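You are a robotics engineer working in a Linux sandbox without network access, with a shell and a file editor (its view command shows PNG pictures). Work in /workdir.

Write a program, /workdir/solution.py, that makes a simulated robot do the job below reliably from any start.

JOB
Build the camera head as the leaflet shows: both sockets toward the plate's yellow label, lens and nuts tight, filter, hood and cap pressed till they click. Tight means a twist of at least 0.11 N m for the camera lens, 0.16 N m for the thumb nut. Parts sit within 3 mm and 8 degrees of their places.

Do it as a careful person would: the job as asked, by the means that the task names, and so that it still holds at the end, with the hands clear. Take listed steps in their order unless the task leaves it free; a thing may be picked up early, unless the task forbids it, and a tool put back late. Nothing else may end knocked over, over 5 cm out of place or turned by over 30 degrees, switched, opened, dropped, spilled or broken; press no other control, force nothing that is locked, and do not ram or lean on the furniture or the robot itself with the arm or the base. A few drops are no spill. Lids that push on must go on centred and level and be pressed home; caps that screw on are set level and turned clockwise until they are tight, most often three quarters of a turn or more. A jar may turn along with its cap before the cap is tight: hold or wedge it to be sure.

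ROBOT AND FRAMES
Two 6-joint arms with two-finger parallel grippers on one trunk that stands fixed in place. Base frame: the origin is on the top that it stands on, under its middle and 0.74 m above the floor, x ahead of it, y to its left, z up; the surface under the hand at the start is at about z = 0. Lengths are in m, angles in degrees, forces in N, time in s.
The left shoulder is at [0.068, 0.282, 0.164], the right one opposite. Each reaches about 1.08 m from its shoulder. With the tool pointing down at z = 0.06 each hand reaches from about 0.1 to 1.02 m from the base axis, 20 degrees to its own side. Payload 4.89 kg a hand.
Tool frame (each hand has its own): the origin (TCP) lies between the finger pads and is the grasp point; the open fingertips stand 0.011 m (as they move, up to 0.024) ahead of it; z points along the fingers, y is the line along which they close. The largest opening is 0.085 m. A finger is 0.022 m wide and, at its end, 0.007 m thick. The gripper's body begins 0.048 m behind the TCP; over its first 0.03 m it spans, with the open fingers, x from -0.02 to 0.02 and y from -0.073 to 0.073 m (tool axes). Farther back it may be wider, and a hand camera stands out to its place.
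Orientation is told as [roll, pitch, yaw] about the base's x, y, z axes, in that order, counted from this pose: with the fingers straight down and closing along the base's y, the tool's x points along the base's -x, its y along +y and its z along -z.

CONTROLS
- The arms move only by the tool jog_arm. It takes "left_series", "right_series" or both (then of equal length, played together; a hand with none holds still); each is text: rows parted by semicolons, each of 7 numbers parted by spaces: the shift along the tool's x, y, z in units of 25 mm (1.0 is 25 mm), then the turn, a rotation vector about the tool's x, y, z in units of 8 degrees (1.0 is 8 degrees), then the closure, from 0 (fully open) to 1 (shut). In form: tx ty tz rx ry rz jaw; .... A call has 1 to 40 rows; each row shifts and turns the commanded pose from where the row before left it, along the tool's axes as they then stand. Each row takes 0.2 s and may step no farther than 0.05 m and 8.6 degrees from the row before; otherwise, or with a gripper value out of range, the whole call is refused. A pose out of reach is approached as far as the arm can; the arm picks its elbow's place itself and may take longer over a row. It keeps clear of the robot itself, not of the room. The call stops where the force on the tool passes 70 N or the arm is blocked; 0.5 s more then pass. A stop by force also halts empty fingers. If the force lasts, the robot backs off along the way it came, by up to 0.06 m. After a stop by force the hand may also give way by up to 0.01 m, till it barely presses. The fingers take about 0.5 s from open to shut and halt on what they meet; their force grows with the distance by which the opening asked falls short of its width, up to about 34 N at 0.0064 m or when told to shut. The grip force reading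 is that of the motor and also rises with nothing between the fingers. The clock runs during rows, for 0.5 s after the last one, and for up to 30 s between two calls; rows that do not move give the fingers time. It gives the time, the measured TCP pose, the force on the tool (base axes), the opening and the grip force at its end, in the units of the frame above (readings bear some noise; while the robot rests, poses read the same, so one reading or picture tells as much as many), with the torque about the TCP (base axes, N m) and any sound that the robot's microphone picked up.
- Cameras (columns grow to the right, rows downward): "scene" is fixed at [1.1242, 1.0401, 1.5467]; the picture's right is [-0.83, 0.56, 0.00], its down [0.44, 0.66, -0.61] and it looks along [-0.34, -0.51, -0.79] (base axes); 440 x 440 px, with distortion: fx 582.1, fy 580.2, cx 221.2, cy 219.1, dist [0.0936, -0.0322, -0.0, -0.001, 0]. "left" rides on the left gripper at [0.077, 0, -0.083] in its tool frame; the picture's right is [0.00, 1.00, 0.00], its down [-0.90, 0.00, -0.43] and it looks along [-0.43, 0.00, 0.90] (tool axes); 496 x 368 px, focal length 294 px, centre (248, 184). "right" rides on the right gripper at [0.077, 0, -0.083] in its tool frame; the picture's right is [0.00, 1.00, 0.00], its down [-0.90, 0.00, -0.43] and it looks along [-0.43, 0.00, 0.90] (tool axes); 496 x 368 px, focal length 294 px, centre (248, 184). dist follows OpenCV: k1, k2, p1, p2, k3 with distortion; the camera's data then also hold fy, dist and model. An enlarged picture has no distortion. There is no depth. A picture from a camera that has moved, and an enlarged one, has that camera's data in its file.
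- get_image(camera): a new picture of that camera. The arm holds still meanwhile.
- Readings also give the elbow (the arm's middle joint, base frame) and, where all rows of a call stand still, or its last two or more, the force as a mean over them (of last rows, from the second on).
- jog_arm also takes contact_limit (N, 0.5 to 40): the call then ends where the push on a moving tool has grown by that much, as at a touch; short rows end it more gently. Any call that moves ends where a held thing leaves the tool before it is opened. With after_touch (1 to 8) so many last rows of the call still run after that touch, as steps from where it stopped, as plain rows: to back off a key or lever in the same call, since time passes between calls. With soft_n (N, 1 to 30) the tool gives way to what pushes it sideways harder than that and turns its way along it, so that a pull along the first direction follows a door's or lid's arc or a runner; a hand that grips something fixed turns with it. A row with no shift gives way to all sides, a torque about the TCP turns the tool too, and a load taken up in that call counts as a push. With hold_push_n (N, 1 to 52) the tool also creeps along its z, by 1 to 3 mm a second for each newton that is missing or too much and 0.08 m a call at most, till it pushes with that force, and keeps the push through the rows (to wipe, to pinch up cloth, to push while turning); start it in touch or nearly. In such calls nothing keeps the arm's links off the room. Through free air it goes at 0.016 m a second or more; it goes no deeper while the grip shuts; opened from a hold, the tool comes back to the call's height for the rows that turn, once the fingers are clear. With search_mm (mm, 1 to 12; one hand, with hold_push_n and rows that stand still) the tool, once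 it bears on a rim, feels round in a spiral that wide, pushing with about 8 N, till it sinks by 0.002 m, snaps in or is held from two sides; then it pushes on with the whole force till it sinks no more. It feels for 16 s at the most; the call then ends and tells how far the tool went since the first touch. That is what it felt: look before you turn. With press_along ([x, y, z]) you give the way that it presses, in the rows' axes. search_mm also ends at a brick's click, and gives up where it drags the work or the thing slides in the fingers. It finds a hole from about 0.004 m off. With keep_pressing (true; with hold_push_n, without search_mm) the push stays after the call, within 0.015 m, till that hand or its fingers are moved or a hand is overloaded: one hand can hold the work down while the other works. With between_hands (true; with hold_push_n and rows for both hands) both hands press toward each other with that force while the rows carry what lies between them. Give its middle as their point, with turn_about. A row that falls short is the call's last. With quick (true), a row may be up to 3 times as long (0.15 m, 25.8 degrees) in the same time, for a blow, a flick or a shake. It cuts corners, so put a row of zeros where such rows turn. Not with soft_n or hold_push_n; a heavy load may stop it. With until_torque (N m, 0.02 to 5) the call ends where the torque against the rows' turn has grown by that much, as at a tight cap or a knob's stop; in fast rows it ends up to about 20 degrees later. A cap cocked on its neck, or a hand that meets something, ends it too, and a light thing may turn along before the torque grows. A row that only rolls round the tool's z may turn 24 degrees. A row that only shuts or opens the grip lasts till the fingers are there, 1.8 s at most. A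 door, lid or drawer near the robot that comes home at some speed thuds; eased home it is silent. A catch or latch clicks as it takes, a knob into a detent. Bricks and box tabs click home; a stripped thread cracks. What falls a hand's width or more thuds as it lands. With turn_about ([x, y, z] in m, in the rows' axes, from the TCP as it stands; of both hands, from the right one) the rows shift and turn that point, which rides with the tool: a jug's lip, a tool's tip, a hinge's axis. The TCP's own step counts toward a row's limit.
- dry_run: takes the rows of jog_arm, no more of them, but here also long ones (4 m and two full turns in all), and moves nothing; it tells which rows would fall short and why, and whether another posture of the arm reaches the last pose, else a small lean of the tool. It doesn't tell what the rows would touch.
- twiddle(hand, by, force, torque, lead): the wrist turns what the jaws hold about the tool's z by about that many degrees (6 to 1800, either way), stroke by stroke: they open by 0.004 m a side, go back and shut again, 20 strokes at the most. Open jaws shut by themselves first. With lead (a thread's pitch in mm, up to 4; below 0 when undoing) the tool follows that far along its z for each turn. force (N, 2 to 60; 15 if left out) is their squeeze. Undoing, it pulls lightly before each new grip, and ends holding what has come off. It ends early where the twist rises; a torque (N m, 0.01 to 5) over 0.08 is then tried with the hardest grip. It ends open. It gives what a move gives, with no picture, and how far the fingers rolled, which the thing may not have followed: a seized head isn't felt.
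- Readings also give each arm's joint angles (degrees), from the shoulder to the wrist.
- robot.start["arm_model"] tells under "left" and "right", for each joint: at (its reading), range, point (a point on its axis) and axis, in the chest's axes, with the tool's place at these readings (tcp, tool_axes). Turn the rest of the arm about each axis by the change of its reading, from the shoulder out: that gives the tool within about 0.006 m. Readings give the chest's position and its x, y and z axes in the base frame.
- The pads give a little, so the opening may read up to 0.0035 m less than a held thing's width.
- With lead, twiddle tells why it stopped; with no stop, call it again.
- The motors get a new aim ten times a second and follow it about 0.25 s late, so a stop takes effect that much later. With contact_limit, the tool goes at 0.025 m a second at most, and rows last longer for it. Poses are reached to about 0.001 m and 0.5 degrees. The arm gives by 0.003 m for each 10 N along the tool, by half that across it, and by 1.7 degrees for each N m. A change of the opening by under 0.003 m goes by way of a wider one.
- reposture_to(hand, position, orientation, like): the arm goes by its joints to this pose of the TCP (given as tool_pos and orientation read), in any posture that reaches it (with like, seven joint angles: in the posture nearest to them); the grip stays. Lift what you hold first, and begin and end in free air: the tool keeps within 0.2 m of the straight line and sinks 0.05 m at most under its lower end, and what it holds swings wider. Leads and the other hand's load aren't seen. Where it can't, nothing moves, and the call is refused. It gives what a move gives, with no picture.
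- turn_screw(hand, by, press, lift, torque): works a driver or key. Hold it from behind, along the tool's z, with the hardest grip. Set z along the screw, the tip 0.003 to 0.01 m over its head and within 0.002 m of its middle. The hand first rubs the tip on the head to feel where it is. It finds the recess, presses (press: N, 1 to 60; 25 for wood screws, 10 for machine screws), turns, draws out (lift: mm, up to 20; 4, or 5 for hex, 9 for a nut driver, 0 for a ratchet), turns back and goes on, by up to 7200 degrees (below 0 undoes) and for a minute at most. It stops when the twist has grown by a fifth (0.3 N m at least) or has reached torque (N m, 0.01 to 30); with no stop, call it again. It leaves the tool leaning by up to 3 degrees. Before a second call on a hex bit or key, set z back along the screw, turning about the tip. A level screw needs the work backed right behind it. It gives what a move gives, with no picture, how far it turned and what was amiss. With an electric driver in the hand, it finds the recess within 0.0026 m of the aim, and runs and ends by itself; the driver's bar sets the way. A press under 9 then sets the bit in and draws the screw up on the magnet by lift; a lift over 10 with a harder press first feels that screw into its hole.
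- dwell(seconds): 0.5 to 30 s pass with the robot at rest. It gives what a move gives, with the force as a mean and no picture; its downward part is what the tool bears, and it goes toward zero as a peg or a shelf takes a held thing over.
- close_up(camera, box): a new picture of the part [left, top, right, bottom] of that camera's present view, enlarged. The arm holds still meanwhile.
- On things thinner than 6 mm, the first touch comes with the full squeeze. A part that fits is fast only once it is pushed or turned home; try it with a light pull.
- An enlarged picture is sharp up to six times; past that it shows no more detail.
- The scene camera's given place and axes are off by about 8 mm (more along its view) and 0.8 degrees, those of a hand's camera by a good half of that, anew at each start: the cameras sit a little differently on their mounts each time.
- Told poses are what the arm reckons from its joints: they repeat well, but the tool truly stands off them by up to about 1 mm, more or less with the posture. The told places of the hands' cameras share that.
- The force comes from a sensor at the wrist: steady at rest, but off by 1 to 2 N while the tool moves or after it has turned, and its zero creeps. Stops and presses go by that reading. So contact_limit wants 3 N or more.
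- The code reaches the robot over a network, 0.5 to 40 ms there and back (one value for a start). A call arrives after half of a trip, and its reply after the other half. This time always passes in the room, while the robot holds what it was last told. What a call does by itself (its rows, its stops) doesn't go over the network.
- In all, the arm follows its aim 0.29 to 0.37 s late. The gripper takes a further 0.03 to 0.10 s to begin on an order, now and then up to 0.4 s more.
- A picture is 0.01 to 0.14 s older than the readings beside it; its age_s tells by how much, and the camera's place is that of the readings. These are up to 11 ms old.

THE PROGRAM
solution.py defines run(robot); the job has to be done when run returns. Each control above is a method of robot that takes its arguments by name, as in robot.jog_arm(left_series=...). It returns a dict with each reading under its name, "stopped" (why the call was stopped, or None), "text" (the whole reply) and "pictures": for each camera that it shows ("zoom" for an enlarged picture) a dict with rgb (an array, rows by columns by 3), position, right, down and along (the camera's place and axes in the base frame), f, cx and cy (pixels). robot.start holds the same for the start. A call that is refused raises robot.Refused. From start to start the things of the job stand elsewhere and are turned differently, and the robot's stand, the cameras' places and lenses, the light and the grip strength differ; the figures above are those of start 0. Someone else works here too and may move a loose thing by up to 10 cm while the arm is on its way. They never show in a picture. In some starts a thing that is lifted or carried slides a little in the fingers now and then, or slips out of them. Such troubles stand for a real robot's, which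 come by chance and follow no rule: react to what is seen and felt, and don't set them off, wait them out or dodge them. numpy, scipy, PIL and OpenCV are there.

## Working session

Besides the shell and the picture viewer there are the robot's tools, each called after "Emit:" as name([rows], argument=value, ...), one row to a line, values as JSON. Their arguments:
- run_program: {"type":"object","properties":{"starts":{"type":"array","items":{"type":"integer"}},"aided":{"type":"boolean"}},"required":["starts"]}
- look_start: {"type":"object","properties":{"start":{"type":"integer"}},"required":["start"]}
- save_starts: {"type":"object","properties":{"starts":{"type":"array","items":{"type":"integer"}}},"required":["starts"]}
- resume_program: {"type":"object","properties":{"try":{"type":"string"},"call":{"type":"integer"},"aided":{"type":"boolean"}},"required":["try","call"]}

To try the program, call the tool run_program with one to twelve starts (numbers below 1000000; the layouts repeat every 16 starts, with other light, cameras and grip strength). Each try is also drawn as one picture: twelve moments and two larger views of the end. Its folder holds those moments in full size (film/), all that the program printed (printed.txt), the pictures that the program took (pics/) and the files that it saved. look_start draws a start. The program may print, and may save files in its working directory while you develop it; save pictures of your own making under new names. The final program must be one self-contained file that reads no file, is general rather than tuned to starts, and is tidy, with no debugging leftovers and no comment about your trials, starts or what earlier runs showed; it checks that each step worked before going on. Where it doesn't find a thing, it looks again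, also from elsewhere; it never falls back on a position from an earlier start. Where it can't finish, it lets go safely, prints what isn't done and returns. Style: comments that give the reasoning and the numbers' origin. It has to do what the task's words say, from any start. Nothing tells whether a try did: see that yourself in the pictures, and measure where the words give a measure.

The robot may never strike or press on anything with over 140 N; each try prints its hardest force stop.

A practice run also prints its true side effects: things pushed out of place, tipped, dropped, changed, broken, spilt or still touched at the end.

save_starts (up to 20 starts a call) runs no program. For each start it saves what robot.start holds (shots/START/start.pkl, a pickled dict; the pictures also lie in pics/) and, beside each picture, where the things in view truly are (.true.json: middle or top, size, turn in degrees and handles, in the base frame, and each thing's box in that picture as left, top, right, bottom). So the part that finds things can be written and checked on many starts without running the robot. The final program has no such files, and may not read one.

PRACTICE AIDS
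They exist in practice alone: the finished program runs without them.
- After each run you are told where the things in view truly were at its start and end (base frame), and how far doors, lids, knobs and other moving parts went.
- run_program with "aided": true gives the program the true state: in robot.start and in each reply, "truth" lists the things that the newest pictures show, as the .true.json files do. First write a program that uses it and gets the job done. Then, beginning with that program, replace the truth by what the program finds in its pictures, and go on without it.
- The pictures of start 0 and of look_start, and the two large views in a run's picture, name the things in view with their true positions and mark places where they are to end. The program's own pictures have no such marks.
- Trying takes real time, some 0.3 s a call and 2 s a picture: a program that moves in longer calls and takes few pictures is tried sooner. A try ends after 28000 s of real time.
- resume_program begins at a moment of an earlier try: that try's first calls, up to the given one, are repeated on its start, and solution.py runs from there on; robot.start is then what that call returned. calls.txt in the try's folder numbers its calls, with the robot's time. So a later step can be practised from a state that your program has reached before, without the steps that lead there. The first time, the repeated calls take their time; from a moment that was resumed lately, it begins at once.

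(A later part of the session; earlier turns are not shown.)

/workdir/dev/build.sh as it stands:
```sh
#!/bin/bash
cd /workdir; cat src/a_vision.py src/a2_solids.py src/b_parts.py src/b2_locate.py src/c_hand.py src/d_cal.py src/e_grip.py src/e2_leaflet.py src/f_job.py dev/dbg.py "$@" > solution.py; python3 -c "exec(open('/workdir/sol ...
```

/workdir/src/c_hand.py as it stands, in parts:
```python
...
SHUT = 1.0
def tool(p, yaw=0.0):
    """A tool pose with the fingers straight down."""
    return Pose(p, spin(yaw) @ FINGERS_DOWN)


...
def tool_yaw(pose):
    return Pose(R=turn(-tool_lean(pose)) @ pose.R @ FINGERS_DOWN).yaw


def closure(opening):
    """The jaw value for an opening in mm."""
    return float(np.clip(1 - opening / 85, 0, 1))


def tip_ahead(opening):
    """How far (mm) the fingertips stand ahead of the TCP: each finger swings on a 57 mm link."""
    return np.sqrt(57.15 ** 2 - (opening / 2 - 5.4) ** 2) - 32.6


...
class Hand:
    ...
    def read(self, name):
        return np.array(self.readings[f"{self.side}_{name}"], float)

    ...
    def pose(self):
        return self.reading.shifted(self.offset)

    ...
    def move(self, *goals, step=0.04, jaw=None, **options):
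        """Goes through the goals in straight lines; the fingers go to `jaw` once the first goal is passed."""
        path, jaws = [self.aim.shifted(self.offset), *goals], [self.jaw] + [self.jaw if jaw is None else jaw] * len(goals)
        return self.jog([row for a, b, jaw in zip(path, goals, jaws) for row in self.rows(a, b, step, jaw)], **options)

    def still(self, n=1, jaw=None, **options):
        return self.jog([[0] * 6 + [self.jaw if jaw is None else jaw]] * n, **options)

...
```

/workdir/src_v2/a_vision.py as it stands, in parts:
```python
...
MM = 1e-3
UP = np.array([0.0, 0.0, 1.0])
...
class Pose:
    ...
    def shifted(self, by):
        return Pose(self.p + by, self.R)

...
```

```bash
cd /workdir && cat runs/031_start411/printed.txt | cut -c1-420; echo; cat runs/032_start411/printed.txt | cut -c1-220; echo; cat runs/033_start414/printed.txt | cut -c1-200
```

```text
start  [0.4799 0.1096 0.1572] [0.4 1.3 1.5] [('a lens', 0.081, 0), ('filter', 0.107, 3), ('s hood', 0.126, 3), ('ns cap', 0.14, 3)]
[{'name': 'lens filter', 'centre': [0.479, 0.109, 0.107], 'size': [0.039, 0.039, 0.016], 'yaw': 152.0, 'tilt': 3, 'foot_top_z': [0.098, 0.116]}]
open  [0.4805 0.1089 0.1571] [0.1 1.2 0.1] [('a lens', 0.081, 0), ('filter', 0.108, 0), ('s hood', 0.127, 0), ('ns cap', 0.141, 0)]
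over  [0.4804 0.1102 0.1897] [0.  0.3 0.1] [('a lens', 0.081, 0), ('filter', 0.108, 0), ('s hood', 0.127, 0), ('ns cap', 0.141, 0)]
press 6  [0.4806 0.1106 0.1695] [-0.3  0.2  0.7] [('a lens', 0.081, 0), ('filter', 0.106, 0), ('s hood', 0.125, 0), ('ns cap', 0.14, 0)]
press 12  [0.4806 0.1104 0.1692] [ 0.4 -0.3  8.8] [('a lens', 0.081, 0), ('filter', 0.106, 0), ('s hood', 0.125, 0), ('ns cap', 0.14, 0)]
press 25  [0.4808 0.1106 0.1689] [-0.7 -1.6 17. ] [('a lens', 0.081, 0), ('filter', 0.106, 0), ('s hood', 0.125, 0), ('ns cap', 0.139, 0)]
press 38  [0.4808 0.1107 0.1687] [-0.3 -0.8 23.7] [('a lens', 0.081, 0), ('filter', 0.106, 0), ('s hood', 0.125, 0), ('ns cap', 0.139, 0)]
end  [0.4803 0.1103 0.2   ] [ 0.9 -0.3  0.1] [('a lens', 0.081, 0), ('filter', 0.106, 0), ('s hood', 0.125, 0), ('ns cap', 0.14, 0)]

start '' [] 157.2 [0.4 1.3 1.5] [('late', 65, 0), ('lter', 107, 3), ('hood', 126, 3), (' cap', 140, 3)]
over '' [] 173.9 [-0.1  1.  -0.2] [('late', 65, 0), ('lter', 108, 0), ('hood', 127, 0), (' cap', 141, 0)]
at 2 '' [] 172.0 [-0.3  0.1 -0.2] [('late', 65, 0), ('lter', 108, 0), ('hood', 127, 0), (' cap', 141, 0)]
at 1.2 '' [] 170.9 [-0.4  0.1 -0.4] [('late', 65, 0), ('lter', 108, 0), ('hood', 127, 0), (' cap', 141, 0)]
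at 0.6 '' [] 170.5 [-0.1  0.2  1.2] [('late', 65, 0), ('lter', 107, 0), ('hood', 127, 0), (' cap', 141, 0)]
at 0 '' [] 170.5 [-0.3  0.6  1.3] [('late', 65, 0), ('lter', 107, 0), ('hood', 126, 0), (' cap', 141, 0)]
at -1 '' [] 169.5 [ 0.1 -0.3  2.7] [('late', 65, 0), ('lter', 106, 0), ('hood', 125, 0), (' cap', 140, 0)]
at -3 '' [] 169.4 [-0.4 -0.3  6.7] [('late', 65, 0), ('lter', 106, 0), ('hood', 125, 0), (' cap', 140, 0)]
lifted '' [] 189.7 [0.6 0.5 0. ] [('late', 65, 0), ('lter', 106, 0), ('hood', 125, 0), (' cap', 140, 0)]
gripped '' [] 158.0 [0.3 0.7 2.8] [('late', 65, 0), ('lter', 106, 0), ('hood', 125, 0), (' cap', 140, 0)]
pull 1 '' [] 158.0 [1.2 0.8 0.9] [('late', 65, 0), ('lter', 106, 0), ('hood', 125, 0), (' cap', 140, 0)]
pull 2 '' [] 159.2 [1.1 0.6 0.8] [('late', 65, 0), ('lter', 108, 0), ('hood', 127, 0), (' cap', 141, 0)]
pull 3 '' [] 160.2 [1.2 0.3 0. ] [('late', 65, 0), ('lter', 108, 0), ('hood', 128, 0), (' cap', 142, 0)]
pull 4 '' [] 161.1 [ 0.5  0.9 -0.5] [('late', 65, 0), ('lter', 109, 0), ('hood', 128, 0), (' cap', 143, 0)]
let go '' [] 158.0 [-0.2  0.1 -0.3] [('late', 65, 0), ('lter', 108, 0), ('hood', 127, 0), (' cap', 141, 0)]
over '' [] 173.8 [1.3 0.8 1.2] [('late', 65, 0), ('lter', 108, 0), ('hood', 127, 0), (' cap', 141, 0)]
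at 2 '' [] 171.6 [0.1 0.6 0.1] [('late', 65, 0), ('lter', 108, 0), ('hood', 127, 0), (' cap', 141, 0)]
at 1.2 '' [] 170.7 [0.3 0.6 0.4] [('late', 65, 0), ('lter', 108, 0), ('hood', 127, 0), (' cap', 141, 0)]
at 0.6 '' [] 170.7 [0.4 0.7 0.3] [('late', 65, 0), ('lter', 108, 0), ('hood', 127, 0), (' cap', 141, 0)]
at 0 '' [] 170.4 [0.6 0.9 1.8] [('late', 65, 0), ('lter', 107, 0), ('hood', 126, 0), (' cap', 141, 0)]
at -1 '' [] 169.5 [0.2 0.5 1.4] [('late', 65, 0), ('lter', 106, 0), ('hood', 125, 0), (' cap', 140, 0)]
at -3 '' [] 169.4 [-0.1  0.   4.1] [('late', 65, 0), ('lter', 106, 0), ('hood', 125, 0), (' cap', 140, 0)]
lifted '' [] 189.8 [-0.1  0.2  0.1] [('late', 65, 0), ('lter', 106, 0), ('hood', 125, 0), (' cap', 140, 0)]

start  124.7 1.3 [(81, 0), (107, 0)]
z 1  124.8 -2.1 [(81, 0), (107, 1)]
z 2  126.1 -2.8 [(82, 1), (108, 1)]
z 3  127.3 -3.1 [(83, 1), (109, 1)]
z 4  128.4 -2.9 [(84, 1), (110, 1)]
z 5  128.4 -2.9 [(84, 1), (110, 1)]
z 6  129.7 -3.3 [(86, 1), (111, 1)]
z 4  127.6 -2.4 [(84, 1), (110, 1)]
z 2.5  127.1 -2.4 [(83, 1), (109, 1)]
z 1.5  126.1 -2.4 [(82, 1), (108, 1)]
z 0.5  125.1 -0.6 [(81, 1), (107, 1)]
z -0.5  125.0 2.4 [(81, 0), (107, 1)]
z -2  124.9 4.4 [(81, 0), (106, 0)]
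z -3.5  124.8 6.4 [(81, 0), (106, 0)]
z -1  124.9 2.4 [(81, 0), (107, 0)]
z 1  125.0 -2.0 [(81, 0), (107, 0)]
z 2  126.0 -2.8 [(82, 0), (108, 0)]
z 3  127.1 -3.0 [(83, 0), (109, 0)]
z 4  128.4 -3.0 [(84, 0), (110, 0)]
z 6  129.7 -2.8 [(86, 0), (111, 0)]
z 14  138.1 -2.9 [(94, 0), (120, 0)]
z 6  130.1 -1.7 [(86, 0), (112, 0)]
z 3  127.2 -2.2 [(83, 0), (109, 0)]
z 1  125.1 -1.7 [(81, 0), (107, 0)]
z -1  124.8 2.1 [(81, 0), (107, 0)]
z -3  124.7 6.5 [(81, 0), (106, 0)]
z 0  124.9 1.0 [(81, 1), (107, 1)]
z 2  125.8 -3.5 [(82, 1), (108, 1)]
z 4  128.0 -3.3 [(84, 1), (110, 1)]
```

```bash
cd /workdir && for f in runs/02[2-9]_*/log.txt runs/030_*/log.txt; do echo $f $(grep -E "^\[[0-9]+ [0-9.]+\] (insert (filter|hood|cap)|lower|pressed|press )" $f | awk '/insert (filter|hood|cap)/{p=1; printf " | %s:", $4; next} /insert/{p=0} p&&/lower /{printf " L%.1f", $4} p&&/pressed/{printf " P%.1f%s", $4, ($6!=""?"(" $6 $7 ")":""); p=2} /press /{printf " T%s%s", $4, ($9!=""?"(" $9 $10 ")":"")}' | sed -E 's/( L[0-9.]+){4,}/ .../g') ; done | cut -c1-260
```

```text
runs/022_start101/log.txt
runs/022_start102/log.txt
runs/022_start103/log.txt
runs/022_start104/log.txt
runs/022_start105/log.txt
runs/022_start106/log.txt
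runs/022_start107/log.txt
runs/022_start108/log.txt
runs/022_start109/log.txt
runs/022_start110/log.txt
runs/022_start111/log.txt
runs/022_start112/log.txt
runs/023_start201/log.txt
runs/023_start202/log.txt
runs/023_start203/log.txt
runs/023_start204/log.txt
runs/023_start205/log.txt
runs/023_start206/log.txt
runs/023_start207/log.txt
runs/023_start208/log.txt
runs/024_start203/log.txt
runs/025_start301/log.txt | filter: | filter: L100.8 P97.7(snap) ... | hood: L109.4 P109.4(snap) | cap: L134.5 P134.1 T12 T25(snap,pop)
runs/025_start302/log.txt
runs/025_start303/log.txt
runs/025_start304/log.txt | filter: L98.7 P98.7(snap) ... | hood: | hood: | hood: L109.9 P109.9(snap) | cap: L135.1 P134.9
runs/026_start305/log.txt | filter: L100.0 P100.0(snap) ... | hood: | hood: L109.0 P109.0(snap) | cap: L134.8 P134.6
runs/026_start306/log.txt | filter: L98.1 P98.1(snap) ...
runs/026_start307/log.txt | filter: L98.4 P98.4(snap) ... | hood: L109.4 P109.4(snap) | cap: | cap: L134.9 P133.7(snap)
runs/026_start308/log.txt | filter: | filter: L99.1 P99.1(snap) ... | hood: L109.2 P109.2(snap) | cap: | cap: L134.5 P134.5
runs/026_start309/log.txt | filter: | filter: L98.2 P98.2(snap) ... | hood: | hood: L109.2 P109.2(snap) | cap: L134.4 P134.4
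runs/026_start310/log.txt | filter: | filter: L98.1 P98.1(snap) ... | hood: L109.3 P109.3(snap) | cap: | cap: L134.5 P134.2 T12 T25(snap)
runs/026_start311/log.txt | filter: L98.1 P98.1(snap) ... | hood: L109.0 P109.0(snap) | cap: L138.8 P134.1 T12 T25(snap)
runs/026_start312/log.txt | filter: | filter: L99.9 P99.9(snap) ... | hood: L109.2 P109.2(snap) | cap: | cap: L134.6 P134.2 T12 T25(snap)
runs/027_start1/log.txt
runs/027_start13/log.txt
runs/027_start14/log.txt
runs/027_start6/log.txt
runs/028_start0/log.txt
runs/028_start14/log.txt
runs/029_start400/log.txt | filter: L98.4 P98.4(snap) ... | hood: L109.4 P109.4(snap) | cap: L134.6 P134.4 T12(snap)
runs/029_start406/log.txt | filter: L99.6 P99.6(snap) ... | hood: L109.4 P109.4(snap) | cap: L134.7 P134.3 T12 T25(snap)
runs/029_start413/log.txt | filter: | filter: L98.2 P98.2(snap) ...
runs/029_start414/log.txt | filter: L98.3 P98.3(snap) ...
runs/030_start405/log.txt | filter: L98.1 P98.1(snap) ... | hood: L109.1 P109.1(snap) | cap: L134.5 P134.3 T12 T25(snap)
runs/030_start411/log.txt | filter: L98.5 P98.5(snap) ... | hood: L109.2 P109.2(snap) | cap: L138.9 P134.1(pop,snap)
runs/030_start413/log.txt | filter: L98.4 P98.4(snap) ... | hood: | hood: L109.3 P109.3(snap) | cap: L134.6 P134.6
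runs/030_start414/log.txt | filter: L98.2 P98.2(snap) ... | hood: L109.1 P109.1(snap) | cap: L134.1 P133.8 T12 T25(snap)
```

```bash
cd /workdir && cat > dev/x17.py <<'EOF'


def run(robot):
    readings = dict(robot.start)
    readings.setdefault("arm_model", {"right": {"point": [[0.06, -0.42, 0]]}})
    readings.setdefault("chest position", [0, 0, 0.164])
    h = Hand(robot, "right", readings)
    h.jaw = SHUT

    def tell(what):
        r = robot.get_image(camera="scene")
        T = r["truth"]
        T = T["things"] if isinstance(T, dict) else T
        if isinstance(T, dict): T = sum(T.values(), [])
        Z = {t["name"]: (round(t["centre"][2] / MM), t.get("tilt")) for t in T}
        print(what, h.heard, [l for l in r["text"].splitlines() if "heard" in l] or "", round(h.pose.p[2] / MM, 1), h.read("ft_force"), *[Z.get(n) for n in ("camera lens", "lens filter", "lens hood", "lens cap")])
        h.heard = ""
        return Z
    h.still(jaw=closure(59))
    yaw = tool_yaw(h.pose)
    home = tool([0.4802, 0.1099, 0.158], yaw)
    top = tool([0.4802, 0.1099, (133.5 + 12 + tip_ahead(24)) * MM], yaw)

    def grip():
        h.still(jaw=closure(59))
        h.move(home, step=0.006)
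        h.still(2, jaw=SHUT)

    def press():
        h.still(jaw=closure(59))
        h.move(top.shifted(0.02 * UP), step=0.02)
        h.still(jaw=closure(24))
        h.move(top.shifted(0.006 * UP), step=0.006)
        tell("over")
        for force in (5, 12):
            h.move(top.shifted(-(1 + 0.3 * force) * MM * UP), step=0.002, contact_limit=force)
            tell(f"press {force}")
        h.move(top.shifted(0.02 * UP), step=0.02)

    def pull():
        grip()
        h.move(home.shifted(3 * MM * UP), step=0.002)
        Z = tell("PULL")
        h.move(home.shifted(0.5 * MM * UP), step=0.002)
        return Z["camera lens"][0] > 81

    grip()
    tell("start")
    for lift in (16, 25):
        h.move(home.shifted(lift * MM * UP), step=0.004)
        tell(f"lift {lift}")
        h.move(home.shifted(1.5 * MM * UP), step=0.002, contact_limit=5)
        tell("lowered")
        press()
        if pull():
            break
    h.still(jaw=closure(59))
    h.move(home.shifted(0.04 * UP), step=0.01)
    tell("end")
EOF
dev/build.sh dev/x17.py
```

```text
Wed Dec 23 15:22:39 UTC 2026
```

Emit:
resume_program(try="030_start411", call=512, aided=true)

```text
start 411: the program ran to its end; ended at 1305 s after 48 calls; force stops 0; side effects: none; picture: runs/035_start411/film.png
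truly, at the start (base frame, m): head plate middle [0.481, 0.109, 0.065], turned 65.0 degrees; inspection camera middle [0.478, -0.081, 0.024], turned 109.0 degrees; line laser middle [0.586, 0.244, 0.023], turned 97.0 degrees; line laser middle [0.652, 0.245, 0.023], turned 93.0 degrees; spacer tube middle [0.4, -0.225, 0.05], turned 90.0 degrees; spacer tube middle [0.4, -0.17, 0.05], turned 90.0 degrees; spacer tube middle [0.4, -0.115, 0.05], turned 90.0 degrees; ring light middle [0.416, 0.309, 0.009], turned 95.0 degrees; diffuser ring middle [0.483, 0.48, 0.005], turned 93.0 degrees; camera lens middle [0.508, -0.151, 0.023], turned 86.0 degrees; lens filter middle [0.488, -0.213, 0.008], turned 124.0 degrees; lens hood middle [0.637, -0.231, 0.016], turned 84.0 degrees; lens cap middle [0.594, -0.143, 0.006], turned 73.0 degrees; thumb nut middle [0.554, 0.292, 0.007], turned 109.0 degrees; thumb nut middle [0.615, 0.294, 0.007], turned 109.0 degrees; thumb nut middle [0.648, 0.416, 0.007], turned 107.0 degrees
truly, at the end (base frame, m): head plate middle [0.479, 0.109, 0.065], turned 52.0 degrees; inspection camera middle [0.485, 0.105, 0.038], turned 53.0 degrees; line laser middle [0.421, 0.085, 0.037], turned -131.0 degrees; line laser middle [0.488, 0.172, 0.037], turned -64.0 degrees; spacer tube middle [0.537, 0.133, 0.055], turned 117.0 degrees; spacer tube middle [0.43, 0.148, 0.055], turned 162.0 degrees; spacer tube middle [0.47, 0.047, 0.055], turned 102.0 degrees; ring light middle [0.48, 0.108, 0.106], turned 52.0 degrees; diffuser ring middle [0.471, 0.115, 0.119], turned 52.0 degrees; camera lens middle [0.479, 0.109, 0.081], turned -128.0 degrees; lens filter middle [0.48, 0.109, 0.108], turned 152.0 degrees; lens hood middle [0.48, 0.109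, 0.127], turned 121.0 degrees; lens cap middle [0.48, 0.109, 0.141], turned 124.0 degrees; thumb nut middle [0.429, 0.148, 0.131], turned 74.0 degrees; thumb nut middle [0.537, 0.133, 0.131], turned 75.0 degrees; thumb nut middle [0.471, 0.047, 0.131], turned 44.0 degrees
start   157.9 [-0.1  0.9  1.1] (81, 0) (106, 1) (126, 1) (140, 1)
lift 16   173.9 [ 0.6  1.1 -0.5] (81, 0) (122, 1) (142, 1) (156, 1)
lowered   159.3 [ 0.5 -0.5  0.1] (81, 0) (108, 1) (127, 1) (141, 1)
over   174.9 [ 0.4 -0.6  0.9] (81, 0) (108, 0) (127, 0) (141, 0)
press 5   169.5 [-0.3  0.2  1.4] (81, 0) (106, 0) (125, 0) (140, 0)
press 12   169.2 [-0.8 -0.9  8.1] (81, 0) (106, 0) (125, 0) (140, 0)
PULL   160.3 [-0.4  0.3 -1.2] (81, 0) (109, 1) (128, 1) (142, 1)
lift 25   182.8 [ 0.6 -0.2 -1.4] (81, 0) (131, 1) (150, 1) (164, 1)
lowered   159.4 [-0.6  0.2 -0.9] (81, 0) (108, 1) (127, 1) (141, 1)
over   175.1 [ 0.3  0.7 -0.5] (81, 0) (108, 0) (127, 0) (141, 0)
press 5   169.6 [-0.4 -0.6  0.9] (81, 0) (106, 0) (125, 0) (140, 0)
press 12   169.3 [-1.4 -1.   8.5] (81, 0) (106, 0) (125, 0) (140, 0)
PULL   160.4 [-0.6 -0.8 -0.2] (81, 0) (109, 0) (128, 0) (142, 0)
end   198.1 [-0.2 -0.2  0. ] (81, 0) (108, 0) (127, 0) (141, 0)
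```

```bash
cd /workdir && for r in 025_start304 026_start305 026_start308 026_start309 030_start413 026_start311 029_start400 026_start307; do echo == $r; awk '/insert cap/{p=1} p' runs/$r/log.txt | grep -A12 "contact_limit': 5.0" | grep -E "^    " | cut -c1-175 | head -9; done
```

```text
== 025_start304
    (719 2086.9) r jog{'contact_limit': 5.0} p=[509.8, 133.1, 157.4] o=[-0.3, 0.0, 118.2] F=[-0.4, 0.0, 2.7] w=50.8  
    (720 2088.2) r jog{'contact_limit': 9} p=[510.0, 133.3, 157.2] o=[-0.2, 0.1, 118.2] F=[-0.2, 0.3, 10.0] w=50.8  
    (721 2090.2) r jog p=[510.0, 133.3, 157.4] o=[-0.2, 0.1, 118.2] F=[-0.2, 0.3, 0.0] w=58.8 heard: snap 
    (722 2091.5) r jog p=[509.7, 133.4, 199.6] o=[-0.2, 0.1, 118.2] F=[0.1, -0.2, -0.3] w=58.8  
    (723 2093.4) r jog p=[569.1, 131.3, 220.0] o=[-0.1, 0.1, 88.4] F=[-1.6, 0.8, -1.4] w=85.1  
    (726 2097.4) r jog p=[540.3, -230.2, 398.7] o=[0.0, 16.0, -0.1] F=[-6.3, 5.2, -6.0] w=85.1  
== 026_start305
    (547 1629.6) r jog{'contact_limit': 5.0} p=[503.8, 110.6, 158.0] o=[0.2, -0.1, 118.2] F=[0.0, -0.1, 2.8] w=50.8  
    (548 1630.9) r jog{'contact_limit': 9} p=[504.0, 110.9, 157.8] o=[0.1, -0.1, 118.2] F=[-1.2, -0.7, 10.8] w=50.8  
    (549 1632.9) r jog p=[504.0, 110.8, 158.1] o=[0.2, -0.1, 118.2] F=[-0.3, -0.5, 0.0] w=59.5 heard: snap 
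    (550 1634.2) r jog p=[503.2, 111.4, 199.7] o=[0.2, -0.1, 118.2] F=[0.0, -0.7, -0.1] w=59.5  
    (551 1636.1) r jog p=[563.4, 109.0, 219.6] o=[0.2, 0.0, 88.2] F=[0.0, 0.7, 0.1] w=85.3  
    (554 1639.9) r jog p=[540.7, -229.3, 399.1] o=[-0.3, 16.0, 0.0] F=[0.6, 3.6, 0.4] w=85.3  
== 026_start308
    (493 1361.9) r jog{'contact_limit': 5.0} p=[526.7, 11.9, 25.6] o=[0.1, -14.8, 115.6] F=[-0.2, -0.3, 0.2] w=61.2  
    (494 1363.7) r jog p=[526.7, 11.9, 25.8] o=[0.1, -14.8, 115.6] F=[-0.6, -0.3, 0.0] w=50.4  
    (495 1366.7) r jog{'contact_limit': 12} p=[527.1, 12.6, 86.1] o=[0.1, -14.8, 115.6] F=[0.2, 0.1, -0.4] w=50.4  
    (496 1373.3) r jog p=[582.0, -77.3, 55.4] o=[0.1, -15.0, -44.9] F=[-3.4, 0.5, -2.7] w=50.4  
    (497 1377.5) r jog{'contact_limit': 4.0} p=[582.3, -77.1, 26.1] o=[0.1, -15.0, -44.9] F=[-0.2, -0.5, 0.7] w=50.4 stopped in row 18 (right hand): the force on the tool chan
    (498 1378.5) r jog p=[582.4, -77.1, 26.1] o=[0.1, -15.0, -44.9] F=[0.2, -0.2, 0.2] w=59.2  
    (499 1380.9) r jog p=[582.9, -78.5, 200.5] o=[0.1, -15.0, -44.9] F=[0.0, -0.3, -0.6] w=59.2  
    (500 1382.8) r jog p=[546.8, -16.5, 203.6] o=[0.0, -0.1, -60.0] F=[-0.2, -0.2, -2.3] w=85.2  
    (502 1386.4) r jog p=[521.0, -112.0, 203.5] o=[0.1, 0.1, 29.8] F=[2.5, -0.3, 0.5] w=85.2  
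== 026_start309
    (629 1737.4) r jog{'contact_limit': 5.0} p=[490.0, 80.8, 157.4] o=[-0.3, 0.1, 129.3] F=[-0.5, -0.1, 2.0] w=49.9  
    (630 1739.0) r jog{'contact_limit': 9} p=[490.1, 80.9, 157.4] o=[-0.2, 0.1, 129.3] F=[-0.8, -0.3, 1.6] w=49.9 stopped in row 3 (right hand): the force on the tool changed 
    (631 1740.0) r jog p=[490.1, 80.9, 157.4] o=[-0.2, 0.1, 129.3] F=[-0.2, 0.1, 0.0] w=59.3 heard: snap 
    (632 1741.3) r jog p=[489.8, 80.9, 199.7] o=[-0.3, 0.1, 129.3] F=[-0.3, -0.1, -0.8] w=59.5  
    (633 1743.1) r jog p=[548.9, 90.0, 219.2] o=[-0.1, 0.1, 99.4] F=[-1.1, -0.6, -0.6] w=85.3  
    (636 1746.9) r jog p=[541.8, -230.0, 399.0] o=[0.2, 15.9, 0.2] F=[-2.0, -3.9, -1.3] w=85.3  
== 030_start413
    (505 1415.4) r jog{'contact_limit': 5.0} p=[445.0, 104.5, 157.2] o=[-0.2, -0.1, 113.1] F=[-0.4, 0.3, 2.2] w=50.8  
    (506 1417.1) r jog{'contact_limit': 9} p=[445.2, 104.6, 157.2] o=[-0.2, -0.1, 113.1] F=[0.3, 0.0, 1.7] w=50.8 stopped in row 3 (right hand): the force on the tool changed 
    (507 1418.2) r jog p=[445.0, 104.3, 156.8] o=[-0.2, -0.1, 113.1] F=[0.4, 0.2, -0.1] w=58.7 heard: snap 
    (508 1419.4) r jog p=[445.2, 104.4, 199.8] o=[-0.2, -0.1, 113.1] F=[0.6, -0.1, -0.8] w=58.7  
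    (509 1421.2) r jog p=[504.3, 96.5, 219.2] o=[0.0, -0.1, 82.8] F=[-0.1, 0.2, -1.6] w=85.0  
    (512 1426.1) r jog p=[301.4, -249.7, 601.1] o=[0.1, 0.1, 55.1] F=[-0.4, 0.3, -2.7] w=85.0  
== 026_start311
    (419 1177.6) r jog{'contact_limit': 5.0} p=[514.8, 82.8, 161.9] o=[-0.2, 0.3, 110.1] F=[-0.5, 0.1, -0.3] w=50.8 stopped in row 7 (right hand): the force on the tool change
    (420 1179.2) r jog{'contact_limit': 9} p=[514.9, 82.8, 157.2] o=[-0.4, 0.2, 110.1] F=[-0.9, -0.8, 8.6] w=50.8  
    (421 1181.2) r jog p=[514.7, 82.7, 157.5] o=[-0.5, 0.2, 110.1] F=[0.2, 0.3, 0.1] w=59.0  
    (422 1182.3) r jog p=[514.6, 82.4, 189.3] o=[0.1, 0.0, 110.1] F=[-0.1, 0.9, -0.4] w=59.0  
    (423 1183.4) r jog p=[514.6, 82.5, 190.0] o=[0.0, 0.0, 110.1] F=[0.4, 0.5, -0.2] w=24.5  
    (424 1184.5) r jog p=[514.7, 82.5, 178.1] o=[0.1, 0.0, 110.1] F=[0.0, 0.1, 0.4] w=24.5  
    (425 1186.6) r jog{'contact_limit': 12} p=[514.8, 82.9, 170.0] o=[-0.1, 0.0, 110.1] F=[-1.0, -0.8, 10.2] w=24.5  
    (426 1187.7) r jog{'contact_limit': 25} p=[514.8, 82.7, 168.9] o=[-0.1, 0.0, 110.1] F=[-1.9, -1.1, 15.9] w=24.8 heard: snap 
    (427 1188.8) r jog p=[514.9, 82.9, 200.5] o=[-0.1, 0.0, 110.1] F=[0.0, 0.2, -0.6] w=24.5  
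== 029_start400
    (386 1098.0) r jog{'contact_limit': 5.0} p=[509.9, 133.5, 157.6] o=[0.0, 0.1, 58.7] F=[-0.3, 0.1, 2.8] w=50.7  
    (387 1099.2) r jog{'contact_limit': 9} p=[510.0, 133.7, 157.4] o=[0.0, 0.0, 58.7] F=[-0.1, -0.9, 9.8] w=50.7  
    (388 1100.6) r jog p=[510.0, 133.6, 157.6] o=[0.0, 0.1, 58.7] F=[0.8, -0.1, -0.4] w=58.8  
    (389 1101.6) r jog p=[509.3, 132.8, 189.5] o=[0.0, 0.1, 58.7] F=[0.6, -0.4, -0.5] w=58.8  
    (390 1102.6) r jog p=[509.3, 132.9, 189.5] o=[0.0, 0.1, 58.7] F=[0.6, -0.5, -0.3] w=24.0  
    (391 1103.5) r jog p=[509.3, 133.1, 177.1] o=[0.0, 0.1, 58.7] F=[0.6, -0.2, -0.3] w=24.0  
    (392 1105.7) r jog{'contact_limit': 12} p=[509.3, 133.1, 170.6] o=[0.0, 0.1, 58.7] F=[-0.2, 0.4, 0.2] w=24.0 heard: snap | stopped in row 7 (right hand): the force on the 
    (393 1106.7) r jog p=[509.1, 133.1, 200.3] o=[0.0, 0.1, 58.7] F=[-0.8, 0.0, -0.7] w=24.0  
    (394 1108.5) r jog p=[568.2, 130.8, 219.8] o=[0.1, 0.1, 88.6] F=[-1.3, -0.3, 0.5] w=85.2  
== 026_start307
    (637 1883.3) l jog{'contact_limit': 5.0} p=[500.8, 80.1, 158.1] o=[-0.2, -34.8, 110.7] F=[0.1, 0.2, 0.0] w=61.3  
    (638 1885.2) l jog p=[500.7, 80.0, 158.3] o=[-0.2, -34.8, 110.7] F=[-0.2, -0.2, 0.5] w=50.7  
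    (639 1888.3) l jog{'contact_limit': 12} p=[500.8, 79.9, 218.1] o=[-0.2, -34.8, 110.7] F=[0.0, 0.1, -0.7] w=50.7  
    (640 1894.6) l jog p=[531.7, 321.9, 53.9] o=[0.0, -10.2, -59.7] F=[2.6, 6.6, 4.5] w=50.7  
    (641 1898.5) l jog{'contact_limit': 4.0} p=[532.6, 321.3, 25.0] o=[0.0, -10.2, -59.7] F=[-0.2, -0.3, 0.6] w=50.7 stopped in row 17 (left hand): the force on the tool chang
    (642 1899.6) l jog p=[532.5, 321.4, 24.9] o=[0.0, -10.2, -60.0] F=[-0.3, 0.1, -0.3] w=58.8  
    (643 1902.1) l jog p=[532.6, 320.7, 199.5] o=[0.0, -10.2, -60.0] F=[0.1, 0.0, -0.9] w=58.8  
    (644 1905.0) l jog p=[566.4, 383.9, 202.7] o=[-0.1, -0.2, -119.8] F=[1.9, 2.0, 0.2] w=84.8  
    (646 1908.6) l jog p=[470.5, 358.8, 202.7] o=[0.1, -0.3, -30.1] F=[0.3, -1.6, -2.0] w=84.8  
```

```bash
cd /workdir && awk '/insert filter/{p=1} p' runs/030_start411/log.txt | head -40 | cut -c1-200; grep -c "" runs/030_start411/log.txt;  grep -n "\] plate\|\] watch" runs/030_start411/log.txt | cut -c1-100 | head -40
```

```text
[109 262.2] insert filter <[480.7, 109.4, 98.0] r[0.0, 0.0, 28.6]> yaw 68.45 merit -0.02 clear 11.63
    (110 266.7) r jog p=[480.0, 109.1, 176.5] o=[0.3, -0.1, 68.5] F=[-0.2, -0.2, 1.2] w=38.8  
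[111 266.7] watch <[479.9, 111.0, 0.0] r[0.0, -0.0, -27.5]> 0.41
    (112 267.8) r jog p=[480.7, 109.1, 147.1] o=[0.3, -0.2, 68.4] F=[0.3, -0.5, 1.7] w=38.8  
[113 267.8] hold filter same 0.76 [0.27, 0.09, -0.16, 0.01, -0.01, -0.0] moved 0.76 [0.44, 0.09, -0.38, 0.02, 0.16, -0.0]
    (114 269.4) r jog p=[481.0, 109.3, 132.8] o=[-0.1, 0.2, 68.4] F=[0.4, 0.2, 1.5] w=38.8  
    (115 271.5) r jog{'contact_limit': 5.0} p=[480.7, 109.5, 123.4] o=[-0.1, 0.1, 68.4] F=[-1.5, -1.3, 4.3] w=38.8 heard: snap 
[115 271.5] lower 98.46
[115 271.5] pressed 98.46 heard: snap
    (116 273.3) r jog p=[480.6, 109.5, 123.4] o=[-0.2, 0.1, 68.4] F=[-0.2, -0.6, 0.0] w=47.6  
    (117 274.7) r jog p=[480.4, 109.1, 200.4] o=[-0.2, 0.1, 68.4] F=[-0.1, -0.2, -0.4] w=47.6  
    (118 276.3) r jog p=[533.9, 82.6, 219.9] o=[-0.1, 0.0, 63.6] F=[-0.1, -0.1, -0.2] w=85.2  
[119 276.3] plate <[480.8, 109.8, 0.0] r[0.0, -0.0, -27.4]> 0.54
[120 276.3] sitting filter [-0.44, -0.18, 0.43] -0.00 0.81
    (121 281.2) r jog p=[299.4, -250.5, 600.0] o=[-0.1, -0.3, 55.1] F=[0.2, 0.6, -0.9] w=85.2  
    (122 285.5) l jog p=[533.6, 82.1, 219.2] o=[0.0, 0.0, -117.1] F=[0.9, 2.6, 2.3] w=85.2  
[123 285.5] plate <[480.1, 109.7, 0.0] r[-0.0, 0.0, -28.8]> 0.57
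[123 285.5] fetch laser <[651.4, 246.8, 0.0] r[0.0, 0.0, -0.0]> yaw -100.00 merit -0.01 clear 24.64
    (124 288.4) l jog p=[651.5, 246.9, 114.3] o=[-0.2, -0.2, -100.0] F=[0.5, 2.0, 2.7] w=23.2  
[125 288.4] sight <[651.8, 246.0, 0.0] r[0.0, -0.0, 0.0]> 0.82
    (126 289.5) l jog p=[652.3, 246.2, 81.9] o=[-0.3, -0.2, -100.0] F=[0.2, 2.0, 1.8] w=23.2  
    (127 291.5) l jog{'contact_limit': 5.0} p=[652.1, 246.4, 54.5] o=[-0.2, -0.2, -100.0] F=[0.3, 0.3, 0.8] w=23.2  
    (128 292.7) l jog p=[652.0, 246.3, 54.5] o=[0.1, 0.2, -100.0] F=[0.3, 0.0, 0.6] w=14.8  
[129 292.7] gripped <[652.3, 245.9, 0.0] r[0.0, 0.0, -0.0]> 0.77
[129 292.7] insert laser <[478.8, 172.7, 14.0] r[0.0, 0.0, 11.2]> yaw -88.79 merit -1.77 clear 8.78
    (130 296.4) l jog p=[478.4, 173.3, 204.3] o=[0.0, 0.0, -89.0] F=[1.0, 0.2, 0.6] w=14.8  
[131 296.4] watch <[481.6, 110.9, 0.0] r[0.0, -0.0, -30.8]> 0.38
    (132 298.3) l jog p=[478.8, 173.4, 104.1] o=[0.3, 0.4, -88.5] F=[0.3, -0.1, 0.2] w=14.8  
[133 298.3] hold laser same 0.72 [0.01, 0.04, -0.07, 0.09, 0.15, 0.0] moved 0.73 [0.28, 0.02, -0.39, 0.26, 0.15, 0.0]
    (134 299.9) l jog p=[478.9, 173.4, 90.7] o=[0.6, 0.0, -89.0] F=[0.1, -0.3, -0.1] w=14.8  
    (135 301.4) l jog{'contact_limit': 5.0} p=[478.5, 173.3, 86.5] o=[0.5, 0.0, -89.0] F=[0.2, -0.4, 0.7] w=14.8 stopped in row 5 (left hand): the force on the tool changed by as much as was asked; th
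[135 301.4] lower 32.22
[136 301.4] hold laser same 0.72 [0.06, 0.01, -0.07, -0.03, 0.06, -0.0] moved 0.71 [-0.02, 0.01, 0.04, -0.02, 0.14, -0.0]
    (137 302.6) l jog p=[478.8, 173.5, 98.3] o=[0.6, 0.0, -89.0] F=[0.4, 0.5, 0.1] w=14.8  
[138 302.6] hold laser same 0.73 [0.02, -0.01, -0.02, 0.03, 0.0, -0.0] moved 0.74 [0.2, -0.04, -0.24, 0.2, -0.04, -0.0]
    (139 303.8) l jog p=[478.2, 172.7, 91.5] o=[0.1, -0.3, -88.4] F=[0.2, -0.2, -0.3] w=14.8  
    (140 305.4) l jog{'contact_limit': 5.0} p=[478.4, 172.4, 86.5] o=[0.1, -0.3, -88.5] F=[0.2, -0.1, 1.1] w=14.8 stopped in row 5 (left hand): the force on the tool changed by as much as was asked; t
[140 305.4] lower 32.30
[141 305.4] hold laser same 0.77 [0.03, 0.01, -0.03, -0.07, -0.0, -0.0] moved 0.77 [0.29, -0.0, -0.36, -0.07, -0.15, -0.0]
    (142 306.6) l jog p=[478.1, 172.6, 97.6] o=[0.1, -0.3, -88.5] F=[0.3, 0.3, -0.6] w=14.8  
586
53:[62 98.5] plate <[481.3, 109.8, -0.0] r[0.0, -0.0, -25.4]> 0.87
63:[70 110.4] watch <[480.9, 111.2, 0.0] r[-0.0, -0.0, -25.2]> 0.47
74:[79 123.8] plate <[481.5, 110.1, -0.0] r[0.0, -0.0, -25.5]> 0.87
85:[88 137.4] watch <[480.9, 111.3, 0.0] r[-0.0, -0.0, -25.2]> 0.69
100:[102 253.2] plate <[480.7, 109.4, 0.0] r[0.0, -0.0, -26.4]> 0.53
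111:[111 266.7] watch <[479.9, 111.0, 0.0] r[0.0, -0.0, -27.5]> 0.41
121:[119 276.3] plate <[480.8, 109.8, 0.0] r[0.0, -0.0, -27.4]> 0.54
125:[123 285.5] plate <[480.1, 109.7, 0.0] r[-0.0, 0.0, -28.8]> 0.57
135:[131 296.4] watch <[481.6, 110.9, 0.0] r[0.0, -0.0, -30.8]> 0.38
202:[191 390.0] plate <[479.9, 109.9, 0.1] r[-0.0, 0.0, -31.2]> 0.61
212:[199 405.8] watch <[481.5, 111.3, 0.0] r[0.0, -0.0, -37.7]> 0.69
279:[259 497.7] plate <[479.8, 110.0, 0.0] r[-0.0, 0.0, -37.6]> 0.89
289:[267 513.4] watch <[481.3, 111.0, 0.0] r[0.0, -0.0, -37.6]> 0.71
300:[276 526.2] plate <[479.9, 110.0, 0.1] r[-0.0, 0.0, -37.6]> 0.87
311:[285 539.5] watch <[481.5, 111.1, 0.0] r[0.0, -0.0, -37.7]> 0.64
340:[309 568.2] plate <[479.7, 110.2, 0.1] r[-0.0, 0.0, -37.6]> 0.88
344:[313 577.4] plate <[480.8, 109.8, -0.0] r[-0.0, -0.0, -37.8]> 0.88
354:[321 590.5] watch <[479.9, 111.3, -0.0] r[0.0, 0.0, -37.6]> 0.71
366:[331 605.7] plate <[481.1, 109.8, 0.0] r[0.0, -0.0, -37.8]> 0.86
377:[340 618.1] watch <[479.9, 111.1, 0.0] r[-0.0, 0.0, -37.1]> 0.28
389:[350 634.5] plate <[480.8, 110.1, -0.0] r[0.0, -0.0, -37.7]> 0.83
400:[359 645.4] watch <[479.8, 111.2, 0.0] r[0.0, -0.0, -37.6]> 0.72
412:[369 661.4] plate <[480.9, 109.7, 0.0] r[0.0, -0.0, -37.8]> 0.85
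416:[373 670.5] plate <[479.8, 110.2, 0.1] r[-0.0, 0.0, -37.6]> 0.84
426:[381 682.4] watch <[481.5, 111.0, 0.0] r[0.0, -0.0, -37.7]> 0.68
438:[391 696.0] plate <[480.0, 110.0, 0.0] r[-0.0, 0.0, -37.8]> 0.59
449:[400 708.9] watch <[481.3, 110.8, 0.0] r[0.0, -0.0, -37.6]> 0.55
460:[409 721.4] plate <[479.8, 110.0, -0.0] r[-0.0, 0.0, -37.7]> 0.58
471:[418 737.2] watch <[481.5, 110.9, 0.0] r[0.0, -0.0, -37.7]> 0.63
486:[432 885.4] plate <[480.7, 110.7, 0.0] r[-0.0, 0.0, -37.3]> 0.58
497:[441 901.0] watch <[482.3, 111.4, 0.0] r[0.0, -0.0, -37.3]> 0.58
512:[455 1047.3] plate <[479.5, 111.5, 0.0] r[-0.0, 0.0, -37.5]> 0.56
523:[464 1063.5] watch <[481.1, 112.6, 0.0] r[0.0, -0.0, -37.6]> 0.56
538:[478 1209.9] plate <[478.7, 110.5, 0.0] r[-0.0, 0.0, -37.8]> 0.57
542:[482 1219.0] plate <[479.8, 110.5, -0.0] r[0.0, -0.0, -37.9]> 0.53
552:[490 1232.8] watch <[478.9, 111.6, 0.0] r[0.0, -0.0, -37.6]> 0.36
562:[498 1241.3] plate <[479.4, 110.4, -0.0] r[0.0, -0.0, -37.8]> 0.46
573:[507 1253.7] watch <[478.9, 111.6, 0.0] r[-0.0, -0.0, -38.4]> 0.34
584:[516 1263.9] plate <[479.5, 110.3, -0.0] r[0.0, -0.0, -37.9]> 0.52
```

```bash
cd /workdir && python3 - <<'EOF'
s=open('dev/x17.py').read()
head=s[:s.index('    grip()\n    tell("start")')]
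open('dev/x18.py','w').write(head+'''    grip()
    tell("start")
    for n, (lift, aside, dx, dy) in enumerate(((15, 0, 0, 0), (50, 0, 0, 0), (60, 80, 0, 0), (15, 0, .6, 0), (15, 0, -.6, 0), (15, 0, 0, .6), (15, 0, 0, -.6))):
        d = np.array([dx, dy, 0]) * MM
        h.move(home.shifted(lift * MM * UP), step=0.006)
        if aside:
            h.move(home.shifted([0, -aside * MM, lift * MM]), step=0.02)
            h.still(5)
            h.move(home.shifted(lift * MM * UP), step=0.02)
        h.move(home.shifted(10 * MM * UP + d), step=0.006)
        tell(f"lift {lift} {aside} {dx} {dy}")
        h.move(home.shifted(-2.5 * MM * UP + d), step=0.002)
        tell("  lowered")
        h.move(home.shifted(3 * MM * UP + d), step=0.002)
        Z = tell("  PULL")
        if Z["camera lens"][0] > 81:
            break
    h.move(home, step=0.002)
    h.still(jaw=closure(59))
    h.move(home.shifted(0.04 * UP), step=0.01)
    tell("end")
''')
EOF
dev/build.sh dev/x18.py
```

```text
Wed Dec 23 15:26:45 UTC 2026
```

Emit:
resume_program(try="030_start411", call=512, aided=true)

```text
start 411: the program ran to its end; ended at 1314 s after 61 calls; force stops 0; side effects: none; picture: runs/036_start411/film.png
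truly, at the start (base frame, m): head plate middle [0.481, 0.109, 0.065], turned 65.0 degrees; inspection camera middle [0.478, -0.081, 0.024], turned 109.0 degrees; line laser middle [0.586, 0.244, 0.023], turned 97.0 degrees; line laser middle [0.652, 0.245, 0.023], turned 93.0 degrees; spacer tube middle [0.4, -0.225, 0.05], turned 90.0 degrees; spacer tube middle [0.4, -0.17, 0.05], turned 90.0 degrees; spacer tube middle [0.4, -0.115, 0.05], turned 90.0 degrees; ring light middle [0.416, 0.309, 0.009], turned 95.0 degrees; diffuser ring middle [0.483, 0.48, 0.005], turned 93.0 degrees; camera lens middle [0.508, -0.151, 0.023], turned 86.0 degrees; lens filter middle [0.488, -0.213, 0.008], turned 124.0 degrees; lens hood middle [0.637, -0.231, 0.016], turned 84.0 degrees; lens cap middle [0.594, -0.143, 0.006], turned 73.0 degrees; thumb nut middle [0.554, 0.292, 0.007], turned 109.0 degrees; thumb nut middle [0.615, 0.294, 0.007], turned 109.0 degrees; thumb nut middle [0.648, 0.416, 0.007], turned 107.0 degrees
truly, at the end (base frame, m): head plate middle [0.479, 0.109, 0.065], turned 52.0 degrees; inspection camera middle [0.485, 0.105, 0.038], turned 52.0 degrees; line laser middle [0.421, 0.085, 0.037], turned -131.0 degrees; line laser middle [0.488, 0.172, 0.037], turned -64.0 degrees; spacer tube middle [0.537, 0.133, 0.055], turned 117.0 degrees; spacer tube middle [0.43, 0.148, 0.055], turned 162.0 degrees; spacer tube middle [0.47, 0.047, 0.055], turned 102.0 degrees; ring light middle [0.48, 0.108, 0.106], turned 52.0 degrees; diffuser ring middle [0.471, 0.115, 0.119], turned 52.0 degrees; camera lens middle [0.48, 0.11, 0.081], turned -129.0 degrees; lens filter middle [0.48, 0.11, 0.106], turned 151.0 degrees; lens hood middle [0.48, 0.109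, 0.125], turned 121.0 degrees; lens cap middle [0.48, 0.109, 0.14], turned 124.0 degrees; thumb nut middle [0.429, 0.148, 0.131], turned 74.0 degrees; thumb nut middle [0.537, 0.133, 0.131], turned 75.0 degrees; thumb nut middle [0.471, 0.047, 0.131], turned 44.0 degrees
start   157.9 [-0.1  1.   1.3] (81, 0) (106, 1) (126, 1) (140, 1)
lift 15 0 0 0   167.6 [ 0.9  0.4 -0.3] (81, 0) (116, 1) (135, 1) (149, 1)
  lowered heard: pop  157.4 [-0.2 -0.2  3.8] (81, 0) (106, 0) (125, 1) (139, 1)
  PULL heard: snap  160.8 [-0.3  1.  -0.6] (81, 0) (106, 0) (128, 1) (143, 1)
lift 50 0 0 0   167.9 [0.5 0.8 0.5] (81, 0) (106, 0) (136, 1) (150, 1)
  lowered   157.7 [-0.3  0.1  4.8] (81, 0) (106, 0) (125, 1) (140, 1)
  PULL   160.6 [0.9 1.2 0.1] (81, 0) (106, 0) (128, 1) (143, 1)
lift 60 80 0 0   167.2 [ 0.5  1.  -0.6] (81, 0) (106, 0) (135, 1) (149, 1)
  lowered heard: pop  157.4 [1.  1.6 6. ] (81, 0) (106, 0) (125, 1) (139, 1)
  PULL heard: snap  159.8 [ 0.8  0.7 -0.4] (81, 0) (106, 0) (128, 1) (142, 1)
lift 15 0 0.6 0   167.1 [-0.4  0.6  0.2] (81, 0) (106, 0) (135, 1) (149, 1)
  lowered   157.5 [-1.1 -0.1  6.7] (81, 0) (106, 0) (125, 1) (140, 1)
  PULL   159.6 [-0.7  0.4 -0.3] (81, 0) (106, 0) (127, 1) (141, 1)
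lift 15 0 -0.6 0   167.1 [-0.1  0.3  0.3] (81, 0) (106, 0) (135, 1) (149, 1)
  lowered heard: pop  157.4 [-0.8 -0.1  6.2] (81, 0) (106, 1) (125, 1) (139, 1)
  PULL heard: snap  159.7 [ 0.6  0.1 -0.5] (81, 0) (106, 0) (127, 1) (141, 1)
lift 15 0 0 0.6   167.1 [ 0.7  0.4 -0.3] (81, 0) (106, 0) (135, 1) (149, 1)
  lowered heard: pop  157.4 [-0.5 -0.6  6.6] (81, 0) (106, 0) (125, 1) (139, 1)
  PULL heard: snap  159.5 [ 0.7  0.1 -0.2] (81, 0) (106, 0) (127, 1) (141, 1)
lift 15 0 0 -0.6   166.9 [0.7 1.2 0.2] (81, 0) (106, 0) (135, 1) (149, 1)
  lowered heard: pop  157.3 [0.6 0.7 6.2] (81, 0) (106, 0) (125, 1) (139, 1)
  PULL heard: snap  159.0 [-0.2  0.6 -0.4] (81, 0) (106, 0) (127, 1) (141, 1)
end   196.6 [ 0.4  0.9 -0.5] (81, 0) (106, 0) (125, 0) (140, 0)
```

```bash
cd /workdir && python3 - <<'EOF'
s=open('dev/x17.py').read()
head=s[:s.index('    grip()\n    tell("start")')]
open('dev/x18.py','w').write(head+'''    grip()
    tell("start")
    h.move(home.shifted(15 * MM * UP), step=0.006)
    h.move(home.shifted(10 * MM * UP), step=0.006)
    h.move(home.shifted(-2.5 * MM * UP), step=0.002)
    tell("lowered")
    for n in range(3):
        h.still(3)
        tell("  wait")
    h.still(jaw=closure(59))
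    tell("opened")
    h.still(5)
    tell("  wait")
    press()
    tell("off")
    for force in (25, 38):
        h.move(top.shifted(0.004 * UP), step=0.006)
        h.move(top.shifted(-(1 + 0.3 * force) * MM * UP), step=0.002)
        tell(f"press {force}")
        h.still(5)
        tell("  wait")
    h.move(top.shifted(0.02 * UP), step=0.02)
    tell("off")
    pull()
    h.move(home, step=0.002)
    h.still(jaw=closure(59))
    h.move(home.shifted(0.04 * UP), step=0.01)
    tell("end")
''')
EOF
dev/build.sh dev/x18.py
```

```text
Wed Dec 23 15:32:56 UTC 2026
```

Emit:
resume_program(try="030_start411", call=512, aided=true)

```text
start 411: the program ran to its end; ended at 1305 s after 52 calls; force stops 0; side effects: none; picture: runs/037_start411/film.png
truly, at the start (base frame, m): head plate middle [0.481, 0.109, 0.065], turned 65.0 degrees; inspection camera middle [0.478, -0.081, 0.024], turned 109.0 degrees; line laser middle [0.586, 0.244, 0.023], turned 97.0 degrees; line laser middle [0.652, 0.245, 0.023], turned 93.0 degrees; spacer tube middle [0.4, -0.225, 0.05], turned 90.0 degrees; spacer tube middle [0.4, -0.17, 0.05], turned 90.0 degrees; spacer tube middle [0.4, -0.115, 0.05], turned 90.0 degrees; ring light middle [0.416, 0.309, 0.009], turned 95.0 degrees; diffuser ring middle [0.483, 0.48, 0.005], turned 93.0 degrees; camera lens middle [0.508, -0.151, 0.023], turned 86.0 degrees; lens filter middle [0.488, -0.213, 0.008], turned 124.0 degrees; lens hood middle [0.637, -0.231, 0.016], turned 84.0 degrees; lens cap middle [0.594, -0.143, 0.006], turned 73.0 degrees; thumb nut middle [0.554, 0.292, 0.007], turned 109.0 degrees; thumb nut middle [0.615, 0.294, 0.007], turned 109.0 degrees; thumb nut middle [0.648, 0.416,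 0.007], turned 107.0 degrees
truly, at the end (base frame, m): head plate middle [0.479, 0.109, 0.065], turned 52.0 degrees; inspection camera middle [0.485, 0.105, 0.038], turned 52.0 degrees; line laser middle [0.421, 0.085, 0.037], turned -131.0 degrees; line laser middle [0.488, 0.172, 0.037], turned -64.0 degrees; spacer tube middle [0.537, 0.133, 0.055], turned 117.0 degrees; spacer tube middle [0.43, 0.148, 0.055], turned 162.0 degrees; spacer tube middle [0.47, 0.047, 0.055], turned 102.0 degrees; ring light middle [0.48, 0.109, 0.106], turned 52.0 degrees; diffuser ring middle [0.472, 0.115, 0.119], turned 52.0 degrees; camera lens middle [0.48, 0.11, 0.081], turned -128.0 degrees; lens filter middle [0.48, 0.11, 0.106], turned 151.0 degrees; lens hood middle [0.48, 0.11, 0.125], turned 121.0 degrees; lens cap middle [0.48, 0.11, 0.14], turned 124.0 degrees; thumb nut middle [0.429, 0.148, 0.131], turned 74.0 degrees; thumb nut middle [0.538, 0.133, 0.131], turned 75.0 degrees; thumb nut middle [0.471, 0.047, 0.131], turned 44.0 degrees
start   157.9 [-0.1  0.9  1.1] (81, 0) (106, 1) (126, 1) (140, 1)
lowered   157.7 [-0.5 -0.2  4. ] (81, 0) (106, 1) (125, 1) (140, 1)
  wait   157.6 [0.1 0.  3.4] (81, 0) (106, 1) (125, 1) (140, 1)
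  wait   157.6 [0.3 0.1 3.4] (81, 0) (106, 1) (125, 1) (140, 1)
  wait   157.6 [ 0.4 -0.1  3.8] (81, 0) (106, 1) (125, 1) (140, 1)
opened   157.6 [ 0.6  0.1 -0.5] (81, 0) (106, 0) (125, 0) (140, 0)
  wait   157.7 [0.9 0.7 0. ] (81, 0) (106, 0) (125, 0) (140, 0)
over   174.7 [0.1 1.  0.2] (81, 0) (106, 0) (125, 0) (140, 0)
press 5   169.3 [ 0.5 -0.2  4.2] (81, 0) (106, 0) (125, 0) (140, 0)
press 12   169.2 [-1.  -0.5  9.6] (81, 0) (106, 0) (125, 0) (139, 0)
off   188.8 [-0.3 -0.3  0. ] (81, 0) (106, 0) (125, 0) (140, 0)
press 25   168.8 [-0.9 -1.3 16.8] (81, 0) (106, 0) (125, 0) (139, 0)
  wait   168.8 [-0.7 -0.9 16.4] (81, 0) (106, 0) (125, 0) (139, 0)
press 38   168.8 [-1.4 -1.9 24.8] (81, 0) (106, 0) (125, 0) (139, 0)
  wait   168.8 [-1.1 -1.4 25. ] (81, 0) (106, 0) (125, 0) (139, 0)
off   189.3 [ 0.2  0.1 -0.8] (81, 0) (106, 0) (125, 0) (140, 0)
PULL   160.6 [-0.5 -0.5 -0.3] (81, 0) (109, 0) (128, 0) (142, 0)
end   198.0 [-0.7 -0.1 -0.5] (81, 0) (106, 0) (125, 0) (140, 0)
```

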